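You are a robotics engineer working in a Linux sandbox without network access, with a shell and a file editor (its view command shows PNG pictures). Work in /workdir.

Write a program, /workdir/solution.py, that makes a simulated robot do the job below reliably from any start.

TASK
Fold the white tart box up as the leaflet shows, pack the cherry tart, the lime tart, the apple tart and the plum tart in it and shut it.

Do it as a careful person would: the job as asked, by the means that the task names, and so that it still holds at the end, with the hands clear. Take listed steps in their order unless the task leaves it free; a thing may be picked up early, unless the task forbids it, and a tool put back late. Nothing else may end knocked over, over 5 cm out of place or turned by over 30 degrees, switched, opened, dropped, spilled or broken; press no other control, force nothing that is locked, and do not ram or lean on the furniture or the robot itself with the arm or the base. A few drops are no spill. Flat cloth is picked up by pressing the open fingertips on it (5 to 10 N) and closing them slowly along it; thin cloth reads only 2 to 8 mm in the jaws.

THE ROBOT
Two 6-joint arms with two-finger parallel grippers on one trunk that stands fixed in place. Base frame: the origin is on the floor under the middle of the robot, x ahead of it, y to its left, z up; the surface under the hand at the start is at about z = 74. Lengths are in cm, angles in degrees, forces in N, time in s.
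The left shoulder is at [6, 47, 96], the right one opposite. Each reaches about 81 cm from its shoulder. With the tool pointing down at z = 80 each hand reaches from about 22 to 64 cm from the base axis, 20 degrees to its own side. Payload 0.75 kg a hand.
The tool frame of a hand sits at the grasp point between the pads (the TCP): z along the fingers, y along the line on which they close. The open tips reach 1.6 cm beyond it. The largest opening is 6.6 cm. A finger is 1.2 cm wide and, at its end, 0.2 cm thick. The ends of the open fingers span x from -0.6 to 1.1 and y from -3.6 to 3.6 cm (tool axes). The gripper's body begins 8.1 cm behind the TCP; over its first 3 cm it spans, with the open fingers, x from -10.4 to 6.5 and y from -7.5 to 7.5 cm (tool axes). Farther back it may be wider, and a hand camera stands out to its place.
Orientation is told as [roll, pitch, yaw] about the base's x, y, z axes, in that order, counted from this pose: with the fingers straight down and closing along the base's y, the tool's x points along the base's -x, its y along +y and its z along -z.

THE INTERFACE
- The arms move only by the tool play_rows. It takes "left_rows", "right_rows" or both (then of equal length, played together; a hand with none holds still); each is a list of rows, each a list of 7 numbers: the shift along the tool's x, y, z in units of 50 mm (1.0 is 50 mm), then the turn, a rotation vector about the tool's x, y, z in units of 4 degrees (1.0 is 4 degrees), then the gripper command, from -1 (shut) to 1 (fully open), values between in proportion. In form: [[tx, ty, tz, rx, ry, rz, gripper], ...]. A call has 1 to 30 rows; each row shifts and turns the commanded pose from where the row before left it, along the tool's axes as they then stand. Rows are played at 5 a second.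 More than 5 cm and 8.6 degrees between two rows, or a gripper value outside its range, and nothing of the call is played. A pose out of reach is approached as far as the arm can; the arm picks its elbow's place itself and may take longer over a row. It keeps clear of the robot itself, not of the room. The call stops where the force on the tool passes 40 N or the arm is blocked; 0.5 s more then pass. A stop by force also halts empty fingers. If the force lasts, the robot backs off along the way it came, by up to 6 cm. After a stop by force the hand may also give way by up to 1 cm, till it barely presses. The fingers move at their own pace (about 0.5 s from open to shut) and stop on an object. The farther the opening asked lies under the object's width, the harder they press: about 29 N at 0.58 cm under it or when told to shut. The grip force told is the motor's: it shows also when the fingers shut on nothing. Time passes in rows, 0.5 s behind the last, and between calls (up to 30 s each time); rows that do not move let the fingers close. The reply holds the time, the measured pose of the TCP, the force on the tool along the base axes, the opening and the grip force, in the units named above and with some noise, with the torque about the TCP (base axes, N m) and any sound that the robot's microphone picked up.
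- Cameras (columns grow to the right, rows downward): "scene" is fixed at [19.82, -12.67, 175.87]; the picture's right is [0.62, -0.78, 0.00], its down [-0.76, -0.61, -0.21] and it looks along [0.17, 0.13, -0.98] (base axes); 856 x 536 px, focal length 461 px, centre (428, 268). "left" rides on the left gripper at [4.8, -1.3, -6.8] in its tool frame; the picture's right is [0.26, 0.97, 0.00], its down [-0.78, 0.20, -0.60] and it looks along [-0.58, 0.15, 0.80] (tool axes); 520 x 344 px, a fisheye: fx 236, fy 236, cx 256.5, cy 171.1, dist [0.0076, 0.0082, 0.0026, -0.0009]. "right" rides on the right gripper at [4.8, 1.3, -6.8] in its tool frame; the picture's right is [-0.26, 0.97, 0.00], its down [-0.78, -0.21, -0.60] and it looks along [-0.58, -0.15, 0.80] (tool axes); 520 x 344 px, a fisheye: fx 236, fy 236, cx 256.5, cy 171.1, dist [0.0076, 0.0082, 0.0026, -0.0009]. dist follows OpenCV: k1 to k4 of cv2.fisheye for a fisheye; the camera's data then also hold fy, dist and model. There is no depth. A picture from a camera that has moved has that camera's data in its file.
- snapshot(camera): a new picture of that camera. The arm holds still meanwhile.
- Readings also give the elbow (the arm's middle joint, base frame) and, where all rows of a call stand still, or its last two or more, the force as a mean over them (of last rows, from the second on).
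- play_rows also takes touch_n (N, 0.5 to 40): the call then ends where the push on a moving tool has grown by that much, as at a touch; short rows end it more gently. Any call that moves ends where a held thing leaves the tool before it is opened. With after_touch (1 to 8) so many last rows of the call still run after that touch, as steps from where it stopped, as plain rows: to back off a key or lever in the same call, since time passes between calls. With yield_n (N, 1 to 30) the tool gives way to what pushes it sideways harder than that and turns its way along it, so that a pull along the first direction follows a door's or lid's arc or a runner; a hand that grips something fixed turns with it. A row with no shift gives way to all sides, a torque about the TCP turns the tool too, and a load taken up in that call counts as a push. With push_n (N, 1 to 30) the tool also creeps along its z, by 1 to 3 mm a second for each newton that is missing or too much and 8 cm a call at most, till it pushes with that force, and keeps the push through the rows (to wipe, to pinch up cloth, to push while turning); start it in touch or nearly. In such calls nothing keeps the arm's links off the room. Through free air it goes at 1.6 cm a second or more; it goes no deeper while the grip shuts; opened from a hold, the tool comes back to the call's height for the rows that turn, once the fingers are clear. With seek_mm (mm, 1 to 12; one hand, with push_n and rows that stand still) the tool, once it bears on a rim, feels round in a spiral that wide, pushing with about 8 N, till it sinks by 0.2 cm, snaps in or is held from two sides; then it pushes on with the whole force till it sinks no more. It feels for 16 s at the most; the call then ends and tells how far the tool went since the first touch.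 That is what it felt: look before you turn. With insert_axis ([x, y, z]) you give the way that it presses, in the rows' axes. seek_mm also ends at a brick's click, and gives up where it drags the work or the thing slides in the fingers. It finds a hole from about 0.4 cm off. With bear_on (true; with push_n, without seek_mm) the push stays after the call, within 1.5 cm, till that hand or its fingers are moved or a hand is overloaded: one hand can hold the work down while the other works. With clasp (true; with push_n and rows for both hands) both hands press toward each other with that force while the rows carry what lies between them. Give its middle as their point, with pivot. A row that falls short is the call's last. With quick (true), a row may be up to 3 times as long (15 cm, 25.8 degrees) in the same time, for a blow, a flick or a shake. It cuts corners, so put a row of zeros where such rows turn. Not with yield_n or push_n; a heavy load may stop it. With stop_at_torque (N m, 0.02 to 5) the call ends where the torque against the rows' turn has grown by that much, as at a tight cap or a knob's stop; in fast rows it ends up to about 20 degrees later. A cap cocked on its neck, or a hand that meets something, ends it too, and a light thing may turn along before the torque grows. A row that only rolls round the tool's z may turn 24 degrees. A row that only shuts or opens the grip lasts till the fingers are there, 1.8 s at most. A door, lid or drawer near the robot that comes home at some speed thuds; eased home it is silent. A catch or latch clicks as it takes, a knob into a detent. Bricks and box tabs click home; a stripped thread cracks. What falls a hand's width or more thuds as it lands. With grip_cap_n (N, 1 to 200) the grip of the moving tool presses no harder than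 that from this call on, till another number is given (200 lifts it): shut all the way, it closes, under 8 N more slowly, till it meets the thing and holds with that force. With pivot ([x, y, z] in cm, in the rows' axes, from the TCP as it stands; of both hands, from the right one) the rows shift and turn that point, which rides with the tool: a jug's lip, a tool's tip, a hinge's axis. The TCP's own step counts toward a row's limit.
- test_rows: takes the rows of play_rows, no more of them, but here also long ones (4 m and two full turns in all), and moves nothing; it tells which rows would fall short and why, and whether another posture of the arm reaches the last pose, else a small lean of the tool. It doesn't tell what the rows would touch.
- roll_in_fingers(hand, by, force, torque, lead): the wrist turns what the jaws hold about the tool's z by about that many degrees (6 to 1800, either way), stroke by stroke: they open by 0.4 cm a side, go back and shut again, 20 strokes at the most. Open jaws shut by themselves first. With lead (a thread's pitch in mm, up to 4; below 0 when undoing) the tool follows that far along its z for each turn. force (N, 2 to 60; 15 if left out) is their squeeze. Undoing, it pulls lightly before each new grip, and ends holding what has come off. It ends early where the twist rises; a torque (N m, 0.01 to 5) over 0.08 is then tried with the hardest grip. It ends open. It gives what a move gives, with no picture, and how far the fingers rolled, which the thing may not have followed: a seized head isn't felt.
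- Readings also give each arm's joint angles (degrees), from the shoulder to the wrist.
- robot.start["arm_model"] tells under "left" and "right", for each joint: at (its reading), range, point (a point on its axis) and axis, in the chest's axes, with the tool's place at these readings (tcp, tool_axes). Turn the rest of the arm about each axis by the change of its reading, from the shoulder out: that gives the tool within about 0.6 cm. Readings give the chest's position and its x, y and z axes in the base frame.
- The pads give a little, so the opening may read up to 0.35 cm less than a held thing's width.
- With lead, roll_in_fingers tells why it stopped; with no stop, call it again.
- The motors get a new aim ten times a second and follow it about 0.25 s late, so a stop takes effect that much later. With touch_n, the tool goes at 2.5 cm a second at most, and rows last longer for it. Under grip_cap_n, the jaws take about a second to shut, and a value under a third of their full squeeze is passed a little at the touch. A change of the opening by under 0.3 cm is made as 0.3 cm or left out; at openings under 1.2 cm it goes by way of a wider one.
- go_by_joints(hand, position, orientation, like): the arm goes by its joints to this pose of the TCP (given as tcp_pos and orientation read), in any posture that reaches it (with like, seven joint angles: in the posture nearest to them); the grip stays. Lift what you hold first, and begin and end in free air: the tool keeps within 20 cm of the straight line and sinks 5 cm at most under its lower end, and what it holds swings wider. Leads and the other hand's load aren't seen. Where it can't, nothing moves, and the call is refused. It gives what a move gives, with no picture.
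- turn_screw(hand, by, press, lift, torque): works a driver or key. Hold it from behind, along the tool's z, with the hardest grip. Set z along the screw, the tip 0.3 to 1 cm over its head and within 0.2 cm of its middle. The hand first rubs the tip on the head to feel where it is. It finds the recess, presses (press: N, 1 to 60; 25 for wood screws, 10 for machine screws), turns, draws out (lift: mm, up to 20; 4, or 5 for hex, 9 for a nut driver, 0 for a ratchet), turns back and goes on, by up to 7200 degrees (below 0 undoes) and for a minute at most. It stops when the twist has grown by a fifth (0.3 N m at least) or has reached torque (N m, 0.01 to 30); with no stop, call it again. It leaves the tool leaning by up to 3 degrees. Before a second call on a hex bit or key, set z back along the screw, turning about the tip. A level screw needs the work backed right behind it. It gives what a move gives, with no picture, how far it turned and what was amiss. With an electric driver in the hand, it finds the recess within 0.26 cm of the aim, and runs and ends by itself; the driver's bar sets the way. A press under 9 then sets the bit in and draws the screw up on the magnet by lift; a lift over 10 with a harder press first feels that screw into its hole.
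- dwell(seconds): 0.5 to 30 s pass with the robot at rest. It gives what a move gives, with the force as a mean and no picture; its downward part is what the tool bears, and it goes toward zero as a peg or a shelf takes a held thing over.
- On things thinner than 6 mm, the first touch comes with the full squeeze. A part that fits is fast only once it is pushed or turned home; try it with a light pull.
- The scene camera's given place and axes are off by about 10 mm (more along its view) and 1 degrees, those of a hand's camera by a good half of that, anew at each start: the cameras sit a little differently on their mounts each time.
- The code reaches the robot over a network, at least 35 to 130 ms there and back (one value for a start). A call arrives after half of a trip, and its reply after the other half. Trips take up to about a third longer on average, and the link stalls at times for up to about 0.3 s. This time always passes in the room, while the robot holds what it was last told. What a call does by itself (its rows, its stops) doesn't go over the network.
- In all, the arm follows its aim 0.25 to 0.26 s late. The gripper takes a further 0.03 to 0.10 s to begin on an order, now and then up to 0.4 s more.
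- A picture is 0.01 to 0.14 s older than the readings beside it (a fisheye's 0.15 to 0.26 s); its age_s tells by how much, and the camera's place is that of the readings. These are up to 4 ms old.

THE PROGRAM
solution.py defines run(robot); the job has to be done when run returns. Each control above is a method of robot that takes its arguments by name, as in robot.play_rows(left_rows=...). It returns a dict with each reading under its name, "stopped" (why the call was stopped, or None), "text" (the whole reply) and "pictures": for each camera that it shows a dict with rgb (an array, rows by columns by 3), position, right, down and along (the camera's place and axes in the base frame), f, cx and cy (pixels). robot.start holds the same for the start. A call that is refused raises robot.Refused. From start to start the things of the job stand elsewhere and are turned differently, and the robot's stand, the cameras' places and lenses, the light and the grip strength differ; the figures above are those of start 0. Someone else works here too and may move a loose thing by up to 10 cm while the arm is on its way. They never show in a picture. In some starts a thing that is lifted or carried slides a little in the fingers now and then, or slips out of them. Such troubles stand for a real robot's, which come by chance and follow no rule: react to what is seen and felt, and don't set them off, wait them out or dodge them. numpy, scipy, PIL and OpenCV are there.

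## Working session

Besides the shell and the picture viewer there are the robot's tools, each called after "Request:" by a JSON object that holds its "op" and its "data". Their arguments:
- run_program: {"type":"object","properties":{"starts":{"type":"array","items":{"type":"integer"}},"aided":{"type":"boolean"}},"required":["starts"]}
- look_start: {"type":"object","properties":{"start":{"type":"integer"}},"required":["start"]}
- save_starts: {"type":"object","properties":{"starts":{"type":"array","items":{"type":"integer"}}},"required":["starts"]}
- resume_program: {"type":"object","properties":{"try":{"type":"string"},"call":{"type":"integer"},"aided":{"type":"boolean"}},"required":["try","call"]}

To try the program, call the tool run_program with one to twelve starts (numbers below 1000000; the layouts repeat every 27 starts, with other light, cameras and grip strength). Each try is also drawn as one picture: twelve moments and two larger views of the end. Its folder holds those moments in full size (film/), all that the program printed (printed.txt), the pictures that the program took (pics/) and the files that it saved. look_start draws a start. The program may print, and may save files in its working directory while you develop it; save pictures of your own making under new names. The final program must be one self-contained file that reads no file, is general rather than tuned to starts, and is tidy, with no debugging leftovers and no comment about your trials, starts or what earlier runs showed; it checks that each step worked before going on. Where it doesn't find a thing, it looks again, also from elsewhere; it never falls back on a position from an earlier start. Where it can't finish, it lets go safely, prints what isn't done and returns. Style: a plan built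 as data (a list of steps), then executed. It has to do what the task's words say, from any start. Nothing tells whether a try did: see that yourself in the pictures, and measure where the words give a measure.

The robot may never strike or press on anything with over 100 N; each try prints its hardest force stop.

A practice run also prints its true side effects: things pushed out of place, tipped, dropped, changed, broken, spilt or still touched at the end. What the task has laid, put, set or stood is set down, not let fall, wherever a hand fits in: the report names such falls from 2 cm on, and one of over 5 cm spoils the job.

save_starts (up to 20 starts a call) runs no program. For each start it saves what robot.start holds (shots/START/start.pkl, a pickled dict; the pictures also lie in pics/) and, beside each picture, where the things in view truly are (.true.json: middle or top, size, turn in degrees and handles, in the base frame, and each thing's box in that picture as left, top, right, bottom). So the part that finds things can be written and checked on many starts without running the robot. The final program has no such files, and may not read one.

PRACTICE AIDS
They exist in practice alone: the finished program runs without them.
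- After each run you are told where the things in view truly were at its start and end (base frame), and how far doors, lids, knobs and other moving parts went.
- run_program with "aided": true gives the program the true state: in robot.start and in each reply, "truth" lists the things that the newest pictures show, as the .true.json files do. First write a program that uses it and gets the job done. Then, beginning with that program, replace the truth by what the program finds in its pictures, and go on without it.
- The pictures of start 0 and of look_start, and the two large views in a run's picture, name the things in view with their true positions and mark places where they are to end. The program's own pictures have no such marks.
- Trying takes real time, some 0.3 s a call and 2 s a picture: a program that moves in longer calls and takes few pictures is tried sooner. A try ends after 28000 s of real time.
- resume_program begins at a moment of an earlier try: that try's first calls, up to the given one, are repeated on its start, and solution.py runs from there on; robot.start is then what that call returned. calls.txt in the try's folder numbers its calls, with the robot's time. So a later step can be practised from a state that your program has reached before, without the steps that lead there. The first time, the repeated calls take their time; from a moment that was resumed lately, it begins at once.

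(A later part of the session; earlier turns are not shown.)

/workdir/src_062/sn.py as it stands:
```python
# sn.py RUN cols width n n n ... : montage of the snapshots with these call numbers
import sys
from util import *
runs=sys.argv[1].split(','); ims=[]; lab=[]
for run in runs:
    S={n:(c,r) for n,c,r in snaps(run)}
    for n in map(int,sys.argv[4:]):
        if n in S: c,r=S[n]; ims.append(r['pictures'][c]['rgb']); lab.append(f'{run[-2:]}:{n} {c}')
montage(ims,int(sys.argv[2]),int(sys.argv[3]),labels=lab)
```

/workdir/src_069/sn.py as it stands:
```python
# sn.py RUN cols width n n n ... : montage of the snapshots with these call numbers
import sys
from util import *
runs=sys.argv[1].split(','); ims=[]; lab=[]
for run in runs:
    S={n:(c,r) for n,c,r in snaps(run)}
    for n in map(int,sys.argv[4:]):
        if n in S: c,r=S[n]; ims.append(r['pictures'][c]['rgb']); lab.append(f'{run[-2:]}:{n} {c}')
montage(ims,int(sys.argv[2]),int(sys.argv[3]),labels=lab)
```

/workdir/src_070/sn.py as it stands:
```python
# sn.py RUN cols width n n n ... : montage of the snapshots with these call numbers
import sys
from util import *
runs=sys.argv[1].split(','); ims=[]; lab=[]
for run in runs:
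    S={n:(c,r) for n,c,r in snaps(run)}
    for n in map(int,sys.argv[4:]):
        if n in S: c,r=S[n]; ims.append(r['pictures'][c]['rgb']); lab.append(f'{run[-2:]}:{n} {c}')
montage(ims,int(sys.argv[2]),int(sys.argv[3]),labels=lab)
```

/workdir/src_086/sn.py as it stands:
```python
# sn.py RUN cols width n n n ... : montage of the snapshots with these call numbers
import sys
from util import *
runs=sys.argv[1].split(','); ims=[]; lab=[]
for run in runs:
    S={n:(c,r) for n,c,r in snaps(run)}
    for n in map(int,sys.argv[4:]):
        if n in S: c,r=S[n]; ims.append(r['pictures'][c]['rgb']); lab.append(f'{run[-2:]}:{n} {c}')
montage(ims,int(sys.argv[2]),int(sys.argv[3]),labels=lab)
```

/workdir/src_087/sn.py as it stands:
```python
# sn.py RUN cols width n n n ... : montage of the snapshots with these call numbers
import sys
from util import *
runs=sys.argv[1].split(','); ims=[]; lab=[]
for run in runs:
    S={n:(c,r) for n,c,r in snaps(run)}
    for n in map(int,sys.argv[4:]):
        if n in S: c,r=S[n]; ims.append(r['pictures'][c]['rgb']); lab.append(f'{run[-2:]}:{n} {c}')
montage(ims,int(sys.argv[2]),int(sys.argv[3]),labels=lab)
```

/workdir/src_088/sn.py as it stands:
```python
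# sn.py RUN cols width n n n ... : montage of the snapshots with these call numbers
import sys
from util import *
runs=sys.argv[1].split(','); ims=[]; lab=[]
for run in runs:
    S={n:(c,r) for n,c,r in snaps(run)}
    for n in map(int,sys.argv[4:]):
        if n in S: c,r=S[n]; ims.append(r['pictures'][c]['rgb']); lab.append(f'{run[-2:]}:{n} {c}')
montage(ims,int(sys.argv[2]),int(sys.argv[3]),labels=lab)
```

```bash
cd /workdir/runs; sed -n '/^STEP 16/,$p' 088_start1208/log.txt | grep -n "SEE" | sed -e "s/'front.*'wing+'/'wing+'/" -e "s/, 'front ear+.*'wing-'/, 'wing-'/" -e "s/, 'front ear.*}/}/" | cut -c1-90 | head -9; sed -n '/^STEP 17/,$p' 088_start1208/log.txt | sed -e "s/{.*'wing-': \([-0-9.]*\).*}/{wing- \1}/" -e 's/{.front.*}/{}/' | cut -c1-140 | sed -n 1,44p; cd ../src; python sn.py 088_start1172 3 520 220 223 226
```

```text
7:   SEE [41.7   2.2   1.18] {'wing+': -1.1} 0.73
26:   SEE [41.72  2.35 -0.53] {'wing+': 15.3} 0.71
44:   SEE [41.73  2.51 -2.62] {'wing+': 37.0} 0.71
63:   SEE [41.76  2.43 -2.44] {'wing+': 90.2} 0.65
71:   SEE [46.09  2.36 -1.56] {'wing+': 90.3} 0.89
78:   SEE [45.96  2.27 -1.68] {'wing+': 90.7, 'wing-': 46.1} 0.83
96:   SEE [46.21  2.53 -1.28] {'wing+': 90.9, 'wing-': 44.1} 0.86
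122:   SEE [46.31  2.36 -1.16] {'wing+': 90.8, 'wing-': 42.9} 0.85
149:   SEE [46.38  2.22 -1.26] {'wing+': 90.8, 'wing-': 47.9} 0.84
STEP 17 after call 515 t=760 crease_panel ['wing-', 86, 160, -1, -21, 2]
[516] t=762 l want [-0.    7.4   9.45] off [ 0.2  -0.02  0.28] r [-0.3 -0.5  0.1] F [-5.  4.  1.] T [-0.03  0.04  0.02] w 3.0 gf 0.0
[516] t=762 r want [ -0.  -19.    2.8] off [0.1  0.05 0.18] r [-0.1  0.1 -0.2] F [ 1. -0.  3.] T [-0.06  0.05  0.05] w 3.0 gf 0.0
[517] t=769 l want [ 3.88  7.56 11.  ] off [ 0.3   0.37 -0.04] r [ 0.  -0.3  0.3] F [ 0. -0. -3.] T [-0.04 -0.1   0.02] w 3.0 gf 0.2
[517] t=769 r want [  5.1  -19.26  11.  ] off [0.19 0.   0.06] r [-0.1  0.3  0.4] F [ 2.  2. -2.] T [ 0.03  0.01 -0.05] w 3.0 gf 0.1
   [518] left TRUTH ([45.5, 2.1, 74.1], -1.0, 0) {}
   [519] right TRUTH ([45.5, 2.1, 74.1], -1.0, 0) {}
   SEE [46.09  2.36 -1.56] {} 0.89
[520] t=772 l want [-19.86  28.11  21.6 ] off [0.06 0.02 0.17] r [-0.2 -0.8  0.4] F [ 4. -3.  1.] T [ 0.01  0.1  -0.06] w 6.6 gf 0.2
[521] t=773 r want [-12.95 -20.55  12.1 ] off [0.11 0.06 0.12] r [0.1 0.  0. ] F [ 4.  5. -1.] T [-0.07  0.04  0.09] w 6.6 gf 0.1
   [522] right TRUTH ([45.5, 2.1, 74.1], -1.0, 0) {'flap': 54.2, 'side+': 89.1, 'side-': 89.1, 'wing+': 89.7, 'front ear-': 89.6, 'back ear+
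[523] t=775 r want [ -1.95 -20.55  12.1 ] off [0.29 0.09 0.17] r [ 0.2 -0.1 -0. ] F [-6. -4.  0.] T [-0.01 -0.08 -0.05] w 6.6 gf 0.1
   [524] right TRUTH ([45.5, 2.1, 74.1], -1.0, 0) {'rim': 88.2, 'flap': 54.2, 'side+': 89.1, 'side-': 89.1, 'wing+': 89.7, 'back ear+': 92.3
   [525] left TRUTH ([45.5, 2.1, 74.1], -1.0, 0) {'rim': 88.2, 'flap': 54.2, 'side+': 89.1, 'side-': 89.1, 'wing+': 89.7, 'back ear+': 92.3,
   SEE [45.96  2.27 -1.68] {wing- 46.1} 0.83
   stroke -1 0 32 0 1.5
[526] t=777 r want [ -4.73 -21.     6.19] off [ 0.17 -0.04 -0.04] r [-0.   0.3  0. ] F [ 5.  4. -3.] T [-0.08  0.04  0.04] w 6.6 gf 0.1
[527] t=778 r want [ -4.73 -21.     0.8 ] off [ 0.15 -0.08  0.09] r [0.  0.1 0. ] F [ 1. -0.  2.] T [-0.05  0.01  0.05] w 6.6 gf 0.2
[528] t=780 r want [ -5.52 -21.     0.28] off [-0.12 -0.35 -0.02] r [-0.5  0.7 -0.2] F [ 3. -1. 22.] T [-0.18 -0.31  0.05] w 6.6 gf 0.1
   LEVEL -1.2 0.29
[529] t=782 r want [ -5.46 -21.     0.28] off [-0.01 -0.34 -0.02] r [-0.6  0.9 -0.5] F [-3. -6. 21.] T [-0.03 -0.2  -0.03] w 5.85 gf 5.1
   BITE 0.55 of 0.8
[530] t=783 r want [ -4.73 -21.     0.3 ] off [ 0.19 -0.37 -0.2 ] r [-0.6 -1.1  0.8] F [-8. -3. 19.] T [-0.06 -0.06 -0.04] w 1.65 gf 0.0
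   [531] left TRUTH ([45.4, 2.1, 74.2], -2.0, 0) {'flap': 54.2, 'side+': 89.1, 'side-': 89.1, 'wing+': 89.7, 'front ear-': 89.6, 'back ear+'
[532] t=787 r want [ -4.73 -21.     0.3 ] off [ 0.24 -0.36 -0.21] r [-0.7 -0.5  1.1] F [-6. -2. 22.] T [-0.04  0.18 -0.05] w 0.9 gf 0.0
   [533] left TRUTH ([45.4, 2.1, 74.2], -1.0, 0) {'inner': 91.0, 'flap': 54.2, 'side+': 89.1, 'side-': 89.1, 'wing+': 89.7, 'back ear+': 92.
[534] t=791 r want [ -4.73 -21.     8.  ] off [-0.04  0.06 -0.03] r [-0.1  0.4  0.1] F [ 5.  5. -1.] T [0.01 0.03 0.08] w 6.6 gf 0.0
[535] t=792 r want [-12.95 -20.55  12.1 ] off [ 0.09 -0.04  0.07] r [-0.   0.2  0.4] F [ 4.  5. -2.] T [-0.03  0.1   0.  ] w 6.6 gf 0.0
   [536] right TRUTH ([45.7, 2.3, 74.1], -1.0, 0) {'flap': 54.2, 'side-': 89.1, 'wing+': 89.7, 'front ear-': 89.6, 'back ear+': 92.3, 'back 
[537] t=794 r want [ -1.95 -20.55  12.1 ] off [ 0.29 -0.1   0.25] r [ 0.1 -0.2  0.1] F [-5. -4. -1.] T [ 0.05 -0.02 -0.07] w 6.6 gf 0.1
   [538] right TRUTH ([45.7, 2.3, 74.1], -1.0, 0) {'rim': 88.2, 'flap': 54.2, 'side+': 89.1, 'side-': 89.1, 'wing+': 89.7, 'back ear+': 92.3
   [539] left TRUTH ([45.7, 2.3, 74.1], -1.0, 0) {'rim': 88.2, 'flap': 54.2, 'side+': 89.1, 'side-': 89.1, 'wing+': 89.7, 'back ear+': 92.3,
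   SEE [46.21  2.53 -1.28] {wing- 44.1} 0.86
   stroke -1 0 32 0 1.5
[540] t=796 r want [ -4.83 -21.     6.08] off [ 0.07  0.05 -0.04] r [ 0.1  0.2 -0. ] F [ 4.  4. -4.] T [-0.02  0.04  0.02] w 6.6 gf 0.0
[541] t=797 r want [ -4.83 -21.     0.8 ] off [ 0.06 -0.07  0.07] r [-0.1 -0.  -0.1] F [1. 1. 2.] T [-0.08  0.08 -0.02] w 6.6 gf 0.0
[542] t=799 r want [ -5.63 -21.     0.28] off [-0.19 -0.3  -0.03] r [-0.4  0.5 -0.2] F [ 1. -1. 23.] T [-0.11 -0.11 -0.02] w 6.6 gf 0.1
   LEVEL -1.2 0.43
[543] t=800 r want [ -5.13 -21.     6.08] off [ 0.1   0.01 -0.16] r [-0.   0.3 -0.2] F [-0.  0. -4.] T [ 0.   -0.04 -0.05] w 6.6 gf 0.0
[544] t=801 r want [ -5.13 -21.     0.8 ] off [ 0.04 -0.02 -0.01] r [-0.2  0.2  0. ] F [ 0. -1.  2.] T [-0.05  0.1   0.03] w 6.6 gf 0.1
[545] t=802 r want [ -5.93 -21.     0.28] off [-0.13 -0.24 -0.04] r [-0.4  0.5  0. ] F [ 2. -0. 25.] T [-0.17 -0.3   0.18] w 6.6 gf 0.0
   LEVEL -1.2 0.32
[546] t=803 r want [ -5.43 -21.     6.08] off [ 0.04  0.05 -0.01] r [0.2 0.1 0.1] F [ 0. -0. -3.] T [ 0.02 -0.07 -0.01] w 6.6 gf 0.0
[547] t=804 r want [ -5.43 -21.     0.8 ] off [-0.12 -0.12  0.06] r [-0.2  0.5  0. ] F [-1. -1.  3.] T [-0.02  0.08  0.03] w 6.6 gf 0.0
(1560, 344)
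```

View /tmp/m.png

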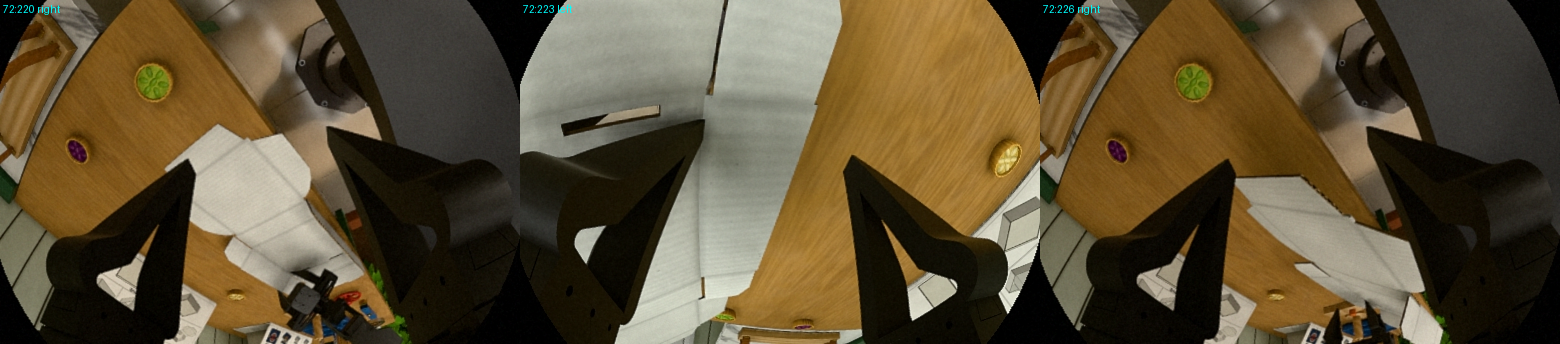

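```bash
cd /workdir/src; wc -l a_geo.py b_arm.py c_see.py c_tart.py d_job.py e_ops.py f_roll.py g_pack.py h_lid.py i_plan.py; cat c_see.py; cat e_ops.py
```

```text
  258 a_geo.py
  251 b_arm.py
  241 c_see.py
   95 c_tart.py
  203 d_job.py
  228 e_ops.py
  134 f_roll.py
  269 g_pack.py
  190 h_lid.py
   59 i_plan.py
 1928 total
from b_arm import *  # dev


# ---------------------------------------------------------------- seeing the box

CUT_WORTH = 25    # so many pixels of white are worth one pixel's length of a cut edge
WHITE = np.array([1, 0.98, 0.9])
SURE, TRUST = 0.55, 0.45    # the share of the box's outline that is found in a good fit, and in the poorest usable one
SHOW = 0  # dev


class Stand:
    """The stand of the scene camera, which sits a little off its given place."""

    def __init__(self):
        self.errors = np.zeros(6)
        self.spread = np.diag(np.r_[[1.3] * 3, [1.2] * 3] ** 2)
        self.gains = np.ones(3, np.float32)

    @staticmethod
    def camera_pose(camera, p, R, errors):
        return camera[0] + errors[:3], expm(np.radians(errors[3:])) @ camera[1]


class View(Camera):
    """A picture sorted into white card and brown wood, seen from where its carrier really holds the camera.

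    `own` is what is left for this picture alone: a shift, a turn and the pixels by which white spills over.
    """

    OWN_DOUBT = np.r_[[0.06] * 3, [0.002] * 3, 0.5]

    def __init__(self, picture, carrier):
        super().__init__(picture)
        self.carrier = carrier
        self.sort()
        self.read = (self.at, self.R), getattr(carrier, 'p', None), getattr(carrier, 'R', None)
        self.place(carrier.errors, np.zeros(7))
        nudged = [carrier.camera_pose(*self.read, carrier.errors + 0.01 * e) for e in np.eye(len(carrier.errors))]
        self.by_errors = np.array([np.r_[at - self.at, logm(R @ self.R.T)] for at, R in nudged]).T / 0.01

    def sort(self):
        """Rate each pixel as card, as wood and as a dark cut edge on card."""
        self.smooth = rgb = cv2.GaussianBlur(np.minimum(self.rgb * self.carrier.gains, 255), (0, 0), 0.7)
        red, self.blue = rgb[..., 0], np.ascontiguousarray(rgb[..., 2])
        ratio = (self.blue + 2) / (red + 2)
        plain = np.abs(rgb[..., 1] - (red + self.blue) / 2) < 0.12 * red + 6
        self.card = ramp(ratio, 0.55, 0.7) * ramp(self.blue, 45, 70) * plain
        self.wood = ramp(ratio, 0.6, 0.48) * ramp(red, 35, 60)
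        filled = cv2.morphologyEx(self.blue, cv2.MORPH_CLOSE, np.ones((9, 9)))
        on_card = cv2.morphologyEx(self.card, cv2.MORPH_CLOSE, np.ones((9, 9)))
        self.cut = cv2.GaussianBlur(ramp((filled - self.blue) / (filled + 10), 0.1, 0.4) * on_card, (0, 0), 1.5)

    def place(self, errors, own):
        at, R = self.carrier.camera_pose(*self.read, errors)
        self.own, self.at, self.R = own, at + own[:3], expm(own[3:6]) @ R

    def outline(self, box):
        """Points of the box at which white should end in this picture, their pixels, normals and panels."""
        frames = box.frames
        points, outward, owner = [], [], []
        for index, (name, slab) in enumerate(SLABS.items()):
            R, t = frames[name]
            face = CARD if (self.at - t) @ R[:, 2] > CARD / 2 else 0.0
            points.append((slab.points + face * Z) @ R.T + t)
            outward.append(np.c_[slab.outward @ R.T, np.cross(slab.outward, Z) @ R.T])
            owner += [index] * len(slab.points)
        points, outward, owner = np.vstack(points), np.vstack(outward), np.array(owner)
        pixels = self.project(points)
        tangent = self.project(points + 0.05 * outward[:, 3:]) - pixels
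        normals = tangent[:, ::-1] * [1, -1] / (np.linalg.norm(tangent, axis=1, keepdims=True) + 1e-9)
        away = self.project(points + 0.05 * outward[:, :3]) - pixels
        normals *= np.sign((normals * away).sum(axis=1, keepdims=True))
        keep = ((pixels > 4) & (pixels < np.array(self.blue.shape[::-1]) - 5)).all(axis=1)
        points, pixels, normals, owner = points[keep], pixels[keep], normals[keep], owner[keep]
        probes = self.rays(np.vstack([pixels + k * normals for k in (-0.05, -2, 0.5, 2)]))
        depth, white = (a.reshape(4, -1) for a in box.trace(self.at, probes))
        seen = np.abs(depth[0] - np.linalg.norm(points - self.at, axis=1)) < 0.5
        keep = seen & white[1] & ~white[2] & ~white[3]
        return points[keep], pixels[keep], normals[keep], owner[keep]

    def along_cuts(self, box, names):
        """The length, in pixels, over which dark lines on white lie where these panels show their cut edges."""
        points, along = [], []
        for name in names:
            (R, t), slab = box.frames[name], SLABS[name]
            places = (slab.points[slab.cut] + CARD / 2 * Z) @ R.T + t
            outward = slab.outward[slab.cut] @ R.T
            shown = ((self.at - places) * outward).sum(axis=1) > 0
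            points.append(places[shown])
            along.append(np.cross(outward[shown], R[:, 2]))
        points, along = np.vstack(points), np.vstack(along)
        if not len(points):
            return 0.0
        pixels, reach = self.project(points), np.linalg.norm(points - self.at, axis=1)
        seen = box.trace(self.at, (points - self.at) / reach[:, None])[0] > reach - 0.3
        lengths = np.linalg.norm(self.project(points + 0.5 * along) - pixels, axis=1)
        return (sample(self.cut, [pixels])[0] * seen) @ lengths

    def find_edges(self, pixels, normals, reach):
        """How many pixels out along each normal white gives way to brown, and how clearly."""
        steps = np.arange(-reach - 3, reach + 8)
        lines = pixels[:, None] + steps[:, None] * normals[:, None]
        blue, card, wood = (sample(image, lines) for image in (self.blue, self.card, self.wood))
        n = 2 * reach + 1
        drop = blue[:, :-2] - blue[:, 2:]
        brown = np.max([wood[:, k:k + n] for k in range(4, 10)], axis=0)
        clear = np.clip(drop[:, 2:2 + n] / (blue[:, 1:1 + n] + 20), 0, 1) * card[:, 1:1 + n] * brown
        peak = (drop[:, 2:2 + n] >= drop[:, 1:1 + n]) & (drop[:, 2:2 + n] >= drop[:, 3:3 + n])
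        best = (clear * peak * np.exp(-(steps[3:3 + n] / reach) ** 2)).argmax(axis=1)
        rows = np.arange(len(best))
        a, b, c = (drop[rows, best + k] for k in (1, 2, 3))
        offset = best - reach + np.clip((a - c) / (2 * (a - 2 * b + c) - 1e-6), -0.5, 0.5)
        return offset, (clear * peak)[rows, best] > 0.15


def balance(box, views):
    """Take the colour cast out of each camera, by the white of the flat blank."""
    points = [box.point(u, v) for u in range(-4, 5) for v in range(-24, 11)]
    for carrier in {view.carrier for view in views}:
        own = [view for view in views if view.carrier is carrier]
        colours = np.vstack([sample(view.smooth, [view.project(points)])[0] for view in own])
        colours = colours[(colours.min(axis=1) > 70) & (colours.max(axis=1) < 248)]
        if len(colours) > 80:
            carrier.gains[:] = np.clip(carrier.gains * WHITE / np.median(colours / colours[:, :1], axis=0), 0.8, 1.6)
        for view in own:
            view.sort()


def fit(box, views, doubt, reaches=(30, 20, 14, 9, 6, 4, 3, 3), learn=False):
    """The box that lays its outline best on the pictures, and the share of that outline that was found.

    doubt: how far 'place' (cm), 'yaw' and each named crease (degrees) may be from what `box` says.
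    With learn, a good fit also teaches the arms and the stand their errors.
    """
    names = [name for name in CREASES if doubt.get(name)]
    moved = np.array([[name in carried_by(panel) for name in names] for panel in PANELS], float)
    carriers = list(dict.fromkeys(view.carrier for view in views))
    means = ([np.r_[box.x, box.y, box.yaw, [box.fold[name] for name in names]]]
             + [carrier.errors for carrier in carriers] + [np.zeros(7) for _ in views])
    spreads = ([np.diag(np.r_[doubt['place'], doubt['place'], doubt['yaw'], [doubt[name] for name in names]] ** 2.0)]
               + [carrier.spread for carrier in carriers] + [np.diag(View.OWN_DOUBT ** 2) for _ in views])
    ends = np.cumsum([len(mean) for mean in means])
    part = {key: slice(end - len(mean), end) for key, mean, end in zip(['box'] + carriers + views, means, ends)}
    start, firmness = np.concatenate(means), np.linalg.inv(block_diag(*spreads))
    state = start
    for reach in reaches:
        H, g = firmness.copy(), firmness @ (start - state)
        frames, found, expected = box.frames, 0, 0
        for view in views:
            view.place(state[part[view.carrier]], state[part[view]])
            points, pixels, normals, owner = view.outline(box)
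            if len(points) < 5:
                continue
            offset, clear = view.find_edges(pixels, normals, reach if view.fisheye else max(reach // 2, 3))
            offset -= view.own[6]
            slope = np.stack([((view.project(points + 0.01 * e) - pixels) * normals).sum(axis=1) / 0.01
                              for e in (X, Y, Z)], axis=1)
            J = np.zeros((len(points), len(state)))
            J[:, :2] = slope[:, :2]
            J[:, 2] = np.radians(np.cross(points - box.point(0, 0), slope)[:, 2])
            for j, name in enumerate(names):
                (R, t), (_, crease, way, _) = frames[name], PANELS[name]
                lever = points - (R @ [*crease, CARD / 2] + t)
                J[:, 3 + j] = np.radians(np.cross(lever @ R, slope @ R) @ np.cross([*way, 0], Z)) * moved[owner, j]
            by_camera = np.c_[-slope, -np.cross(points - view.at, slope)]
            J[:, part[view]] = np.c_[by_camera, np.ones(len(points))]
            J[:, part[view.carrier]] = by_camera @ view.by_errors
            scale = reach / 4 if view.fisheye else max(reach / 8, 0.6)
            weight = clear / (1 + (offset / scale) ** 2) / (2 * scale) ** 2
            H += J.T @ (J * weight[:, None])
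            g += J.T @ (offset * weight)
            bare = (sample(view.card + view.wood, [pixels - 3 * normals, pixels + 3 * normals]) > 0.5).all(axis=0)
            found += (bare & clear & (np.abs(offset) < 2)).sum()
            expected += bare.sum()
        state = state + np.linalg.solve(H, g)
        box = Box(*state[:3], box.fold | dict(zip(names, state[3:])))
    share, spread = found / max(expected, 40), np.linalg.inv(H)
    for view in views:
        view.place(state[part[view.carrier]], state[part[view]])
    if learn and share >= SURE:
        for carrier in carriers:
            carrier.errors, carrier.spread = state[part[carrier]], spread[part[carrier], part[carrier]]
    return box, share


def search(box, views, turns, within):
    """The place on the table, and the one of these yaws, at which the box's shape matches the pictures best."""
    cell, half = 0.5, 36
    ticks = np.arange(-half, half + cell, cell)
    wide = np.arange(-half - within, half + within + cell, cell)

    def ground(steps):
        x, y = np.meshgrid(box.x + steps, box.y + steps, indexing='ij')
        return np.stack([x, y, np.full_like(x, TABLE)], axis=-1)

    seen = {view: sample(view.card - view.wood, view.project(ground(wide))) for view in views}
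    best = (-np.inf, box)
    for yaw in turns:
        turned, score = Box(box.x, box.y, yaw, box.fold), 0
        for view in views:
            white = turned.trace(view.at, (ground(ticks) - view.at).reshape(-1, 3))[1]
            shape = white.reshape(len(ticks), -1).astype(np.float32)
            ring = cv2.dilate(shape, np.ones((9, 9))) - shape
            score += cv2.matchTemplate(seen[view], shape - ring, cv2.TM_CCORR)
        i, j = np.unravel_index(score.argmax(), score.shape)
        if score[i, j] > best[0]:
            best = score[i, j], Box(box.x - within + i * cell, box.y - within + j * cell, yaw, box.fold)
    return best[1]


def sweep(name, *span):
    """Folds of one crease to try."""
    return [{name: angle} for angle in range(*span)]


def scan(box, views, folds, edge):
    """The box with the one of these folds that matches the pictures best. edge: where the table begins."""
    moving = [panel for panel in PANELS if set(folds[0]) & set(carried_by(panel))]
    trials = [box.but(fold) for fold in folds]
    scores = np.zeros(len(trials))
    corners = np.vstack([SLABS[panel].points[::4] @ R.T + t for trial in trials[::3] + trials[-1:]
                         for panel, (R, t) in trial.frames.items() if panel in moving])
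    for view in views:
        pixels = view.project(corners)
        low = np.maximum(pixels.min(axis=0) - 6, 0)
        high = np.minimum(pixels.max(axis=0) + 6, np.array(view.blue.shape[::-1]) - 1)
        if (high - low).min() < 4:
            continue
        pitch = max(np.sqrt(np.prod(high - low) / 5000), 1)
        pixels = np.stack(np.meshgrid(*(np.arange(a, b, pitch) for a, b in zip(low, high))), axis=-1)
        ahead = view.on_level(pixels, TABLE)[..., 0]
        evidence = (sample(view.card, pixels) * ((ahead > edge + 1) & (ahead < 62)) - sample(view.wood, pixels)).ravel()
        rays = view.rays(pixels).reshape(-1, 3)
        rest_depth, rest_white = box.trace(view.at, rays, [panel for panel in PANELS if panel not in moving])
        for k, trial in enumerate(trials):
            depth, white = trial.trace(view.at, rays, moving)
            scores[k] += evidence[np.where(depth < rest_depth, white, rest_white)].sum() * pitch ** 2
            scores[k] += CUT_WORTH * view.along_cuts(trial, moving)
    if SHOW: print(np.round(scores - scores.min()).astype(int))  # dev
    return trials[scores.argmax()]
from d_job import *  # dev


# ---------------------------------------------------------------- folding a panel that lies on the table

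PINCH_FROM = 30
PRESS, HARD = 17, 20    # N
GAP = 0.5    # between the outer finger and the panel as the hand comes down
LENGTH = {'side': 5.15, 'wing': 4.43, 'flap': 4.2, 'inner': 5.0}


class Crease:
    """Poses of a hand whose jaws close across a crease, with the inner finger on the panel that stays down."""

    def __init__(self, box, name, station, finger, lean=0):
        _, at, way, _ = PANELS[name]
        self.out = box.R @ [*way, 0]
        self.axis = np.cross(self.out, Z)
        self.origin = box.point(*np.where(way, at, station))
        self.level = tool(sin(lean) * self.axis - cos(lean) * Z, -finger * self.out)
        self.finger = finger

    def pose(self, inside, z, tilt, width, press=0.0, inward=0.0, command=None, share=0.0, rows=1):
        """The inner fingertip is `inside` the crease at height z, and the outer one is raised by `tilt` degrees."""
        R = rot(self.axis, tilt) @ self.level
        tip = fingertip(self.level, self.finger, width)
        point = self.origin - inside * self.out + z * Z
        across = np.array([0, -self.finger * width * share, 0])
        return Pose(point + R @ across, R, tip + across, width if command is None else command,
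                    -press * Z - inward * self.out, rows)


def seat(job, side, crease, inside, height):
    """Press the inner fingertip on the card; round a flat panel, tip the hand till the outer one bears on the table."""
    arm = job.arms[side]
    for _ in range(3):
        job.arms.go({side: [crease.pose(inside, height + 3, -1, WIDE)]})
        job.arms.settle(side, crease.pose(inside, CARD + 0.5, -1, WIDE, rows=2), within=0.2)
        for level in (-1.2, *np.arange(-1.9, -4.1, -0.3)):
            job.arms.go({side: [crease.pose(inside, CARD, level, WIDE, PRESS, share=0.12, rows=3)]}, rest=1)
            on_outer = 0.5 + 100 * arm.torque @ crease.axis / (WIDE * max(arm.force[2], 10))
            if on_outer > 0.3 or height > 0.6:
                break
        log('   LEVEL', round(level, 1), round(on_outer, 2))  # log
        if level < -1.2 or on_outer < 0.3:
            break
        crease.origin += 0.3 * crease.out    # the outer finger has come down on the panel
    return level - 0.3


def stroke(job, side, crease, length, angle, wanted, tilt):
    """Fold a panel from where it rests toward the angle wanted.

    The inner finger pins the box down. The outer one takes the panel's edge along as the hand tips over,
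    and, once the panel stands high enough not to slip off, draws it in.
    """
    span, height = length * cos(angle) + CARD / 2 * sin(angle), length * sin(angle)
    inside = min(WIDE - GAP - span, length + 0.2)
    flat = height < 0.6
    under = min(1.1 if flat else 0.8, inside - 0.3)    # so that the inner finger cannot slide into the crease
    pinch = angle > PINCH_FROM and wanted > 130

    def width(tilt):
        return inside * cos(tilt) + np.sqrt(max(length ** 2 - (height + inside * sin(tilt)) ** 2, 0))

    def at(tilt, width, press, command=None, rows=1):
        return crease.pose(inside, CARD, tilt, width, press, 3.5 if flat else 2, command, rows=rows)

    while not pinch and tilt > 5 and tilt + asin((height + inside * sin(tilt)) / length) > wanted:
        tilt -= 1
    level = seat(job, side, crease, inside, height)
    biting = crease.pose(inside, CARD, level, inside + span, PRESS, command=inside + span - under, share=0.12, rows=5)
    job.arms.go({side: [biting]}, rest=1, grip_cap_n=9 if pinch else 12)
    log('   BITE', round(job.arms[side].opening - inside - span + under, 2), 'of', round(under, 2))  # log
    tilts = tilt * np.array([0.12, 0.3, 0.6, 1])
    job.arms.go({side: [at(t, width(t), PRESS, width(t) - under, 3 if flat else 1) for t in tilts]})
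    job.view(OTHER[side])  # log
    closed = width(tilt)
    if pinch:
        folded = min(wanted, 90 + tilt + asin(inside * cos(tilt) / length))
        closed = min((inside * sin(folded) + CARD) / sin(folded - tilt), closed - under)
        press, rows = (HARD, 10) if folded > 135 else (10, 2)
        way = [at(tilt, w, force) for w, force in np.linspace((width(tilt) - under, 10), (closed, press), 6)]
        job.arms.go({side: way + [at(tilt, closed, press, closed - 0.4, rows)]}, grip_cap_n=30)
        job.view(OTHER[side])  # log
    way = [crease.pose(inside, CARD, tilt, w, 5) for w in np.linspace(closed, WIDE, int((WIDE - closed) / 0.6) + 3)]
    job.arms.go({side: way + [crease.pose(inside, 3, tilt * 0.7, WIDE), crease.pose(inside, 8, tilt * 0.3, WIDE)]})


def crease_panel(job, name, rest, peak, end, station, shift):
    """Fold a panel up from the table, stroke by stroke and as far as `peak`, until it stays at the angle `rest`.

    end: the end of the box whose hand does it; station: where along the crease; shift: see Job.bench.
    """
    side, length, bench = job.hand(end), LENGTH[name.strip('+-')], job.bench(shift, whole=name.endswith('-'))
    walls = [other for other in standing(job.box) if name not in carried_by(other)]
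    ears = [other for other in CREASES if PANELS[other][0] == name and 'ear' in other]

    def merit(finger, lean=0, tilt=40, insides=(1, 4)):
        crease = Crease(job.box, name, station, finger, lean)
        least = 1.5
        for pose in [crease.pose(insides[0], CARD, -3, WIDE), crease.pose(insides[0], CARD, tilt, 5),
                     crease.pose(insides[0], CARD, tilt, WIDE), crease.pose(insides[1], CARD, tilt, 1.5)]:
            middles, radii = hand_spheres(pose.p, pose.R, pose.width)
            room = (job.box.distance(middles, walls) - radii).min() + 0.7
            least = min(least, ease(side, pose.p, pose.R), room)
        facing_box = np.sign(crease.level[:, 0] @ (crease.origin - job.box.point(0, -5)))
        return least + min(least, 0) * 3 + 0.3 * facing_box - abs(lean) / 20 + tilt / 12

    def inspect():
        job.park(OTHER[side])
        crease, views, angle = Crease(job.box, name, station, finger), [], job.box.fold[name]
        outside, far_inside, over = (crease.pose(inside, 10.5, 0, WIDE) for inside in (-2, 15, 9))
        for pose in (outside if ease(side, outside.p, outside.R) > 0.3 else far_inside, over):
            job.travel(**{side: pose})
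            views.append(job.view(side))
        bent_ears = [sweep(ear, -40, 9, 8) for ear in ears if angle > PINCH_FROM]
        job.look(views + [job.view(OTHER[side])], [sweep(name, 0, int(min(angle + 65, 108)), 3)] + bent_ears)
        return job.box.fold[name]

    drag_box(job, bench)
    finger = max((1, -1), key=merit)
    angle = inspect()
    for _ in range(14):
        if angle > rest:
            return
        if not job.box.near(bench, 2.2):
            drag_box(job, bench)
            angle = inspect()
        inside = min(WIDE - GAP - length * cos(angle), length)
        choices = [(lean, tilt) for lean in (-18, -9, 0, 9, 18) for tilt in (32, 36, 40, 44)]
        lean, tilt = max(choices, key=lambda choice: merit(finger, *choice, (inside, inside))
                         - abs(choice[0]) / 15 * (angle < 10))
        log('   stroke', finger, lean, tilt, 0, round(merit(finger, lean, tilt, (inside, inside)) - tilt / 12, 1))  # log
        stroke(job, side, Crease(job.box, name, station, finger, lean), length, angle, peak, tilt)
        peak += 3 * (angle > PINCH_FROM + 25)
        angle = inspect()
    if angle <= rest:
        raise Failed(f'the {name} would not fold')


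# ---------------------------------------------------------------- moving and holding the box

def drag_box(job, bench, slack=1):
    """Slide the box under the fingertips of both hands to this place."""
    press, friction = 8, 0.45
    spots = {1: (7.85, WALL) if job.box.fold['front'] > 80 else (11, CARD), -1: (-19, CARD)}
    for more in (0, 0, 0.5, 1):
        box = job.box
        if box.near(bench, slack + more):
            return

        def pressing(end, share, above, down=0.0, along=0.0):
            u, (v, z) = np.clip(42 - box.x, -3, 0), spots[end]
            moved = box.toward(bench, 1.07 * share)
            way = moved.R.T @ unit(bench.point(u, v) - box.point(u, v))
            return Stance(moved, -90 * end).at(u, v, z + above, 3, push=along * way - down * Z, rows=2)

        job.travel(**{job.hand(end): pressing(end, 0, 2.5) for end in spots})
        job.arms.go({job.hand(end): [pressing(end, 0, 0.3), pressing(end, 0, 0, press)]
                     + [pressing(end, share, 0, press, friction * press) for share in np.linspace(0, 1, 6)]
                     + [pressing(end, 1, 0, press, friction * press), pressing(end, 1, 0, press),
                        pressing(end, 1, 0.5), pressing(end, 1, 11 - spots[end][1])] for end in spots}, rest=2)
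        job.box = box.toward(bench, 1)
        job.look([job.view(side) for side in SIGN])
    if not job.box.near(bench, slack + 1.2):
        raise Failed('the box would not slide into reach')


def hold(job, end, v=5.0, lean=25, press=13):
    """Pin the box's floor down with the hand from that end."""
    stance, side = Stance(job.box, 0, -90 * end, lean), job.hand(end)

    def at(z, down=0.0):
        return stance.at(0, v * end, z, 1, (0, end, 0), -down * Z, rows=2)

    job.travel(**{side: at(2)})
    job.arms.go({side: [at(CARD + 0.3), at(CARD, press)]})


def ear_name(end, sign):
    return f"{'front' if end > 0 else 'back'} ear{'+' if sign > 0 else '-'}"


def fold_ear(job, end, sign):
    """Sweep an ear round with one fingertip, low down, and pinch it onto its side wall so that it stays in."""
    name, side, mirror = ear_name(end, sign), job.hand(end), np.array([sign, end, 1])
    wall = 8.15 + 5 * cos(job.box.fold['side' + name[-1]])

    def finger(u, v, z, lean, width=WIDE, push=(0, 0, 0), **more):
        skew = np.clip(8 * (u - 11), 0, 25) * (sign < 0)    # keeps the hand off the robot's body
        stance = Stance(job.box, 90 * end, -(90 + skew) * end, lean)
        return stance.at(*mirror * [u, v, z], width, (-sign, 0, 0), mirror * push, **more)

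    bent = max(-job.box.fold[name], 0)
    start = wall + 2.4 + 5.9 * sin(bent), 7.8 + 4.5 * cos(bent)
    sweeping = [finger(*start, 1.4, 40, 0.6), finger(8.2, 12.3, 1.4, 40, 1.5), finger(5.3, 11.0, 1.9, 40),
                finger(4.2, 9.3, 2.3, 33), finger(4.0, 7.2, 2.3, 25, 6, -Y), finger(4.6, 5.0, 2.2, 20, 5.2, -Y)]
    pinching = [finger(5.5, 3.9, 2.0, 18, 4.1), finger(6.4, 3.4, 1.8, 18, 3), finger(7.2, 3.2, 1.8, 18, 2),
                finger(7.8, 3.2, 1.8, 18, 1.2), finger(7.8, 3.2, 1.8, 18, 1.2, command=0.3, rows=3)]
    leaving = [finger(6.4, 3.2, 1.8, 18, 2.1, rows=2), finger(4.8, 3.6, 2.2, 18, 3.6, rows=2),
               finger(3.6, 5, 2.8, 18, 4.7, rows=2), finger(1.8, 6, 3.3, 18, 6.4, rows=3),
               finger(1.8, 6, 3.3, 18, 6.4), finger(2.2, 6.5, 5, 18), finger(2.5, 7, 10, 10)]
    job.travel(**{side: finger(*start, 8, 40, 0.6)})
    job.arms.go({side: sweeping}, step=1.5)
    job.view(job.hand(-end))  # log
    job.arms.go({side: pinching}, grip_cap_n=16)
    job.view(job.hand(-end))  # log
    job.arms.go({side: leaving}, step=2, rest=2)


def fold_ears(job, end):
    """Turn in both ears at one end of the box."""
    names = {sign: ear_name(end, sign) for sign in (1, -1)}

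    def sticking_out():
        return [sign for sign, name in names.items() if job.box.fold[name] < (60 if end > 0 else 82)]

    def turned_in():
        job.survey([sweep(name, -48, 116, 4) for name in names.values()])
        return not sticking_out()

    for _ in until(turned_in, 5, 'the ears would not stay in'):
        drag_box(job, job.bench(nearest=41))
        job.park(job.hand(end))
        hold(job, -end)
        for sign in sticking_out():
            fold_ear(job, end, sign)
```

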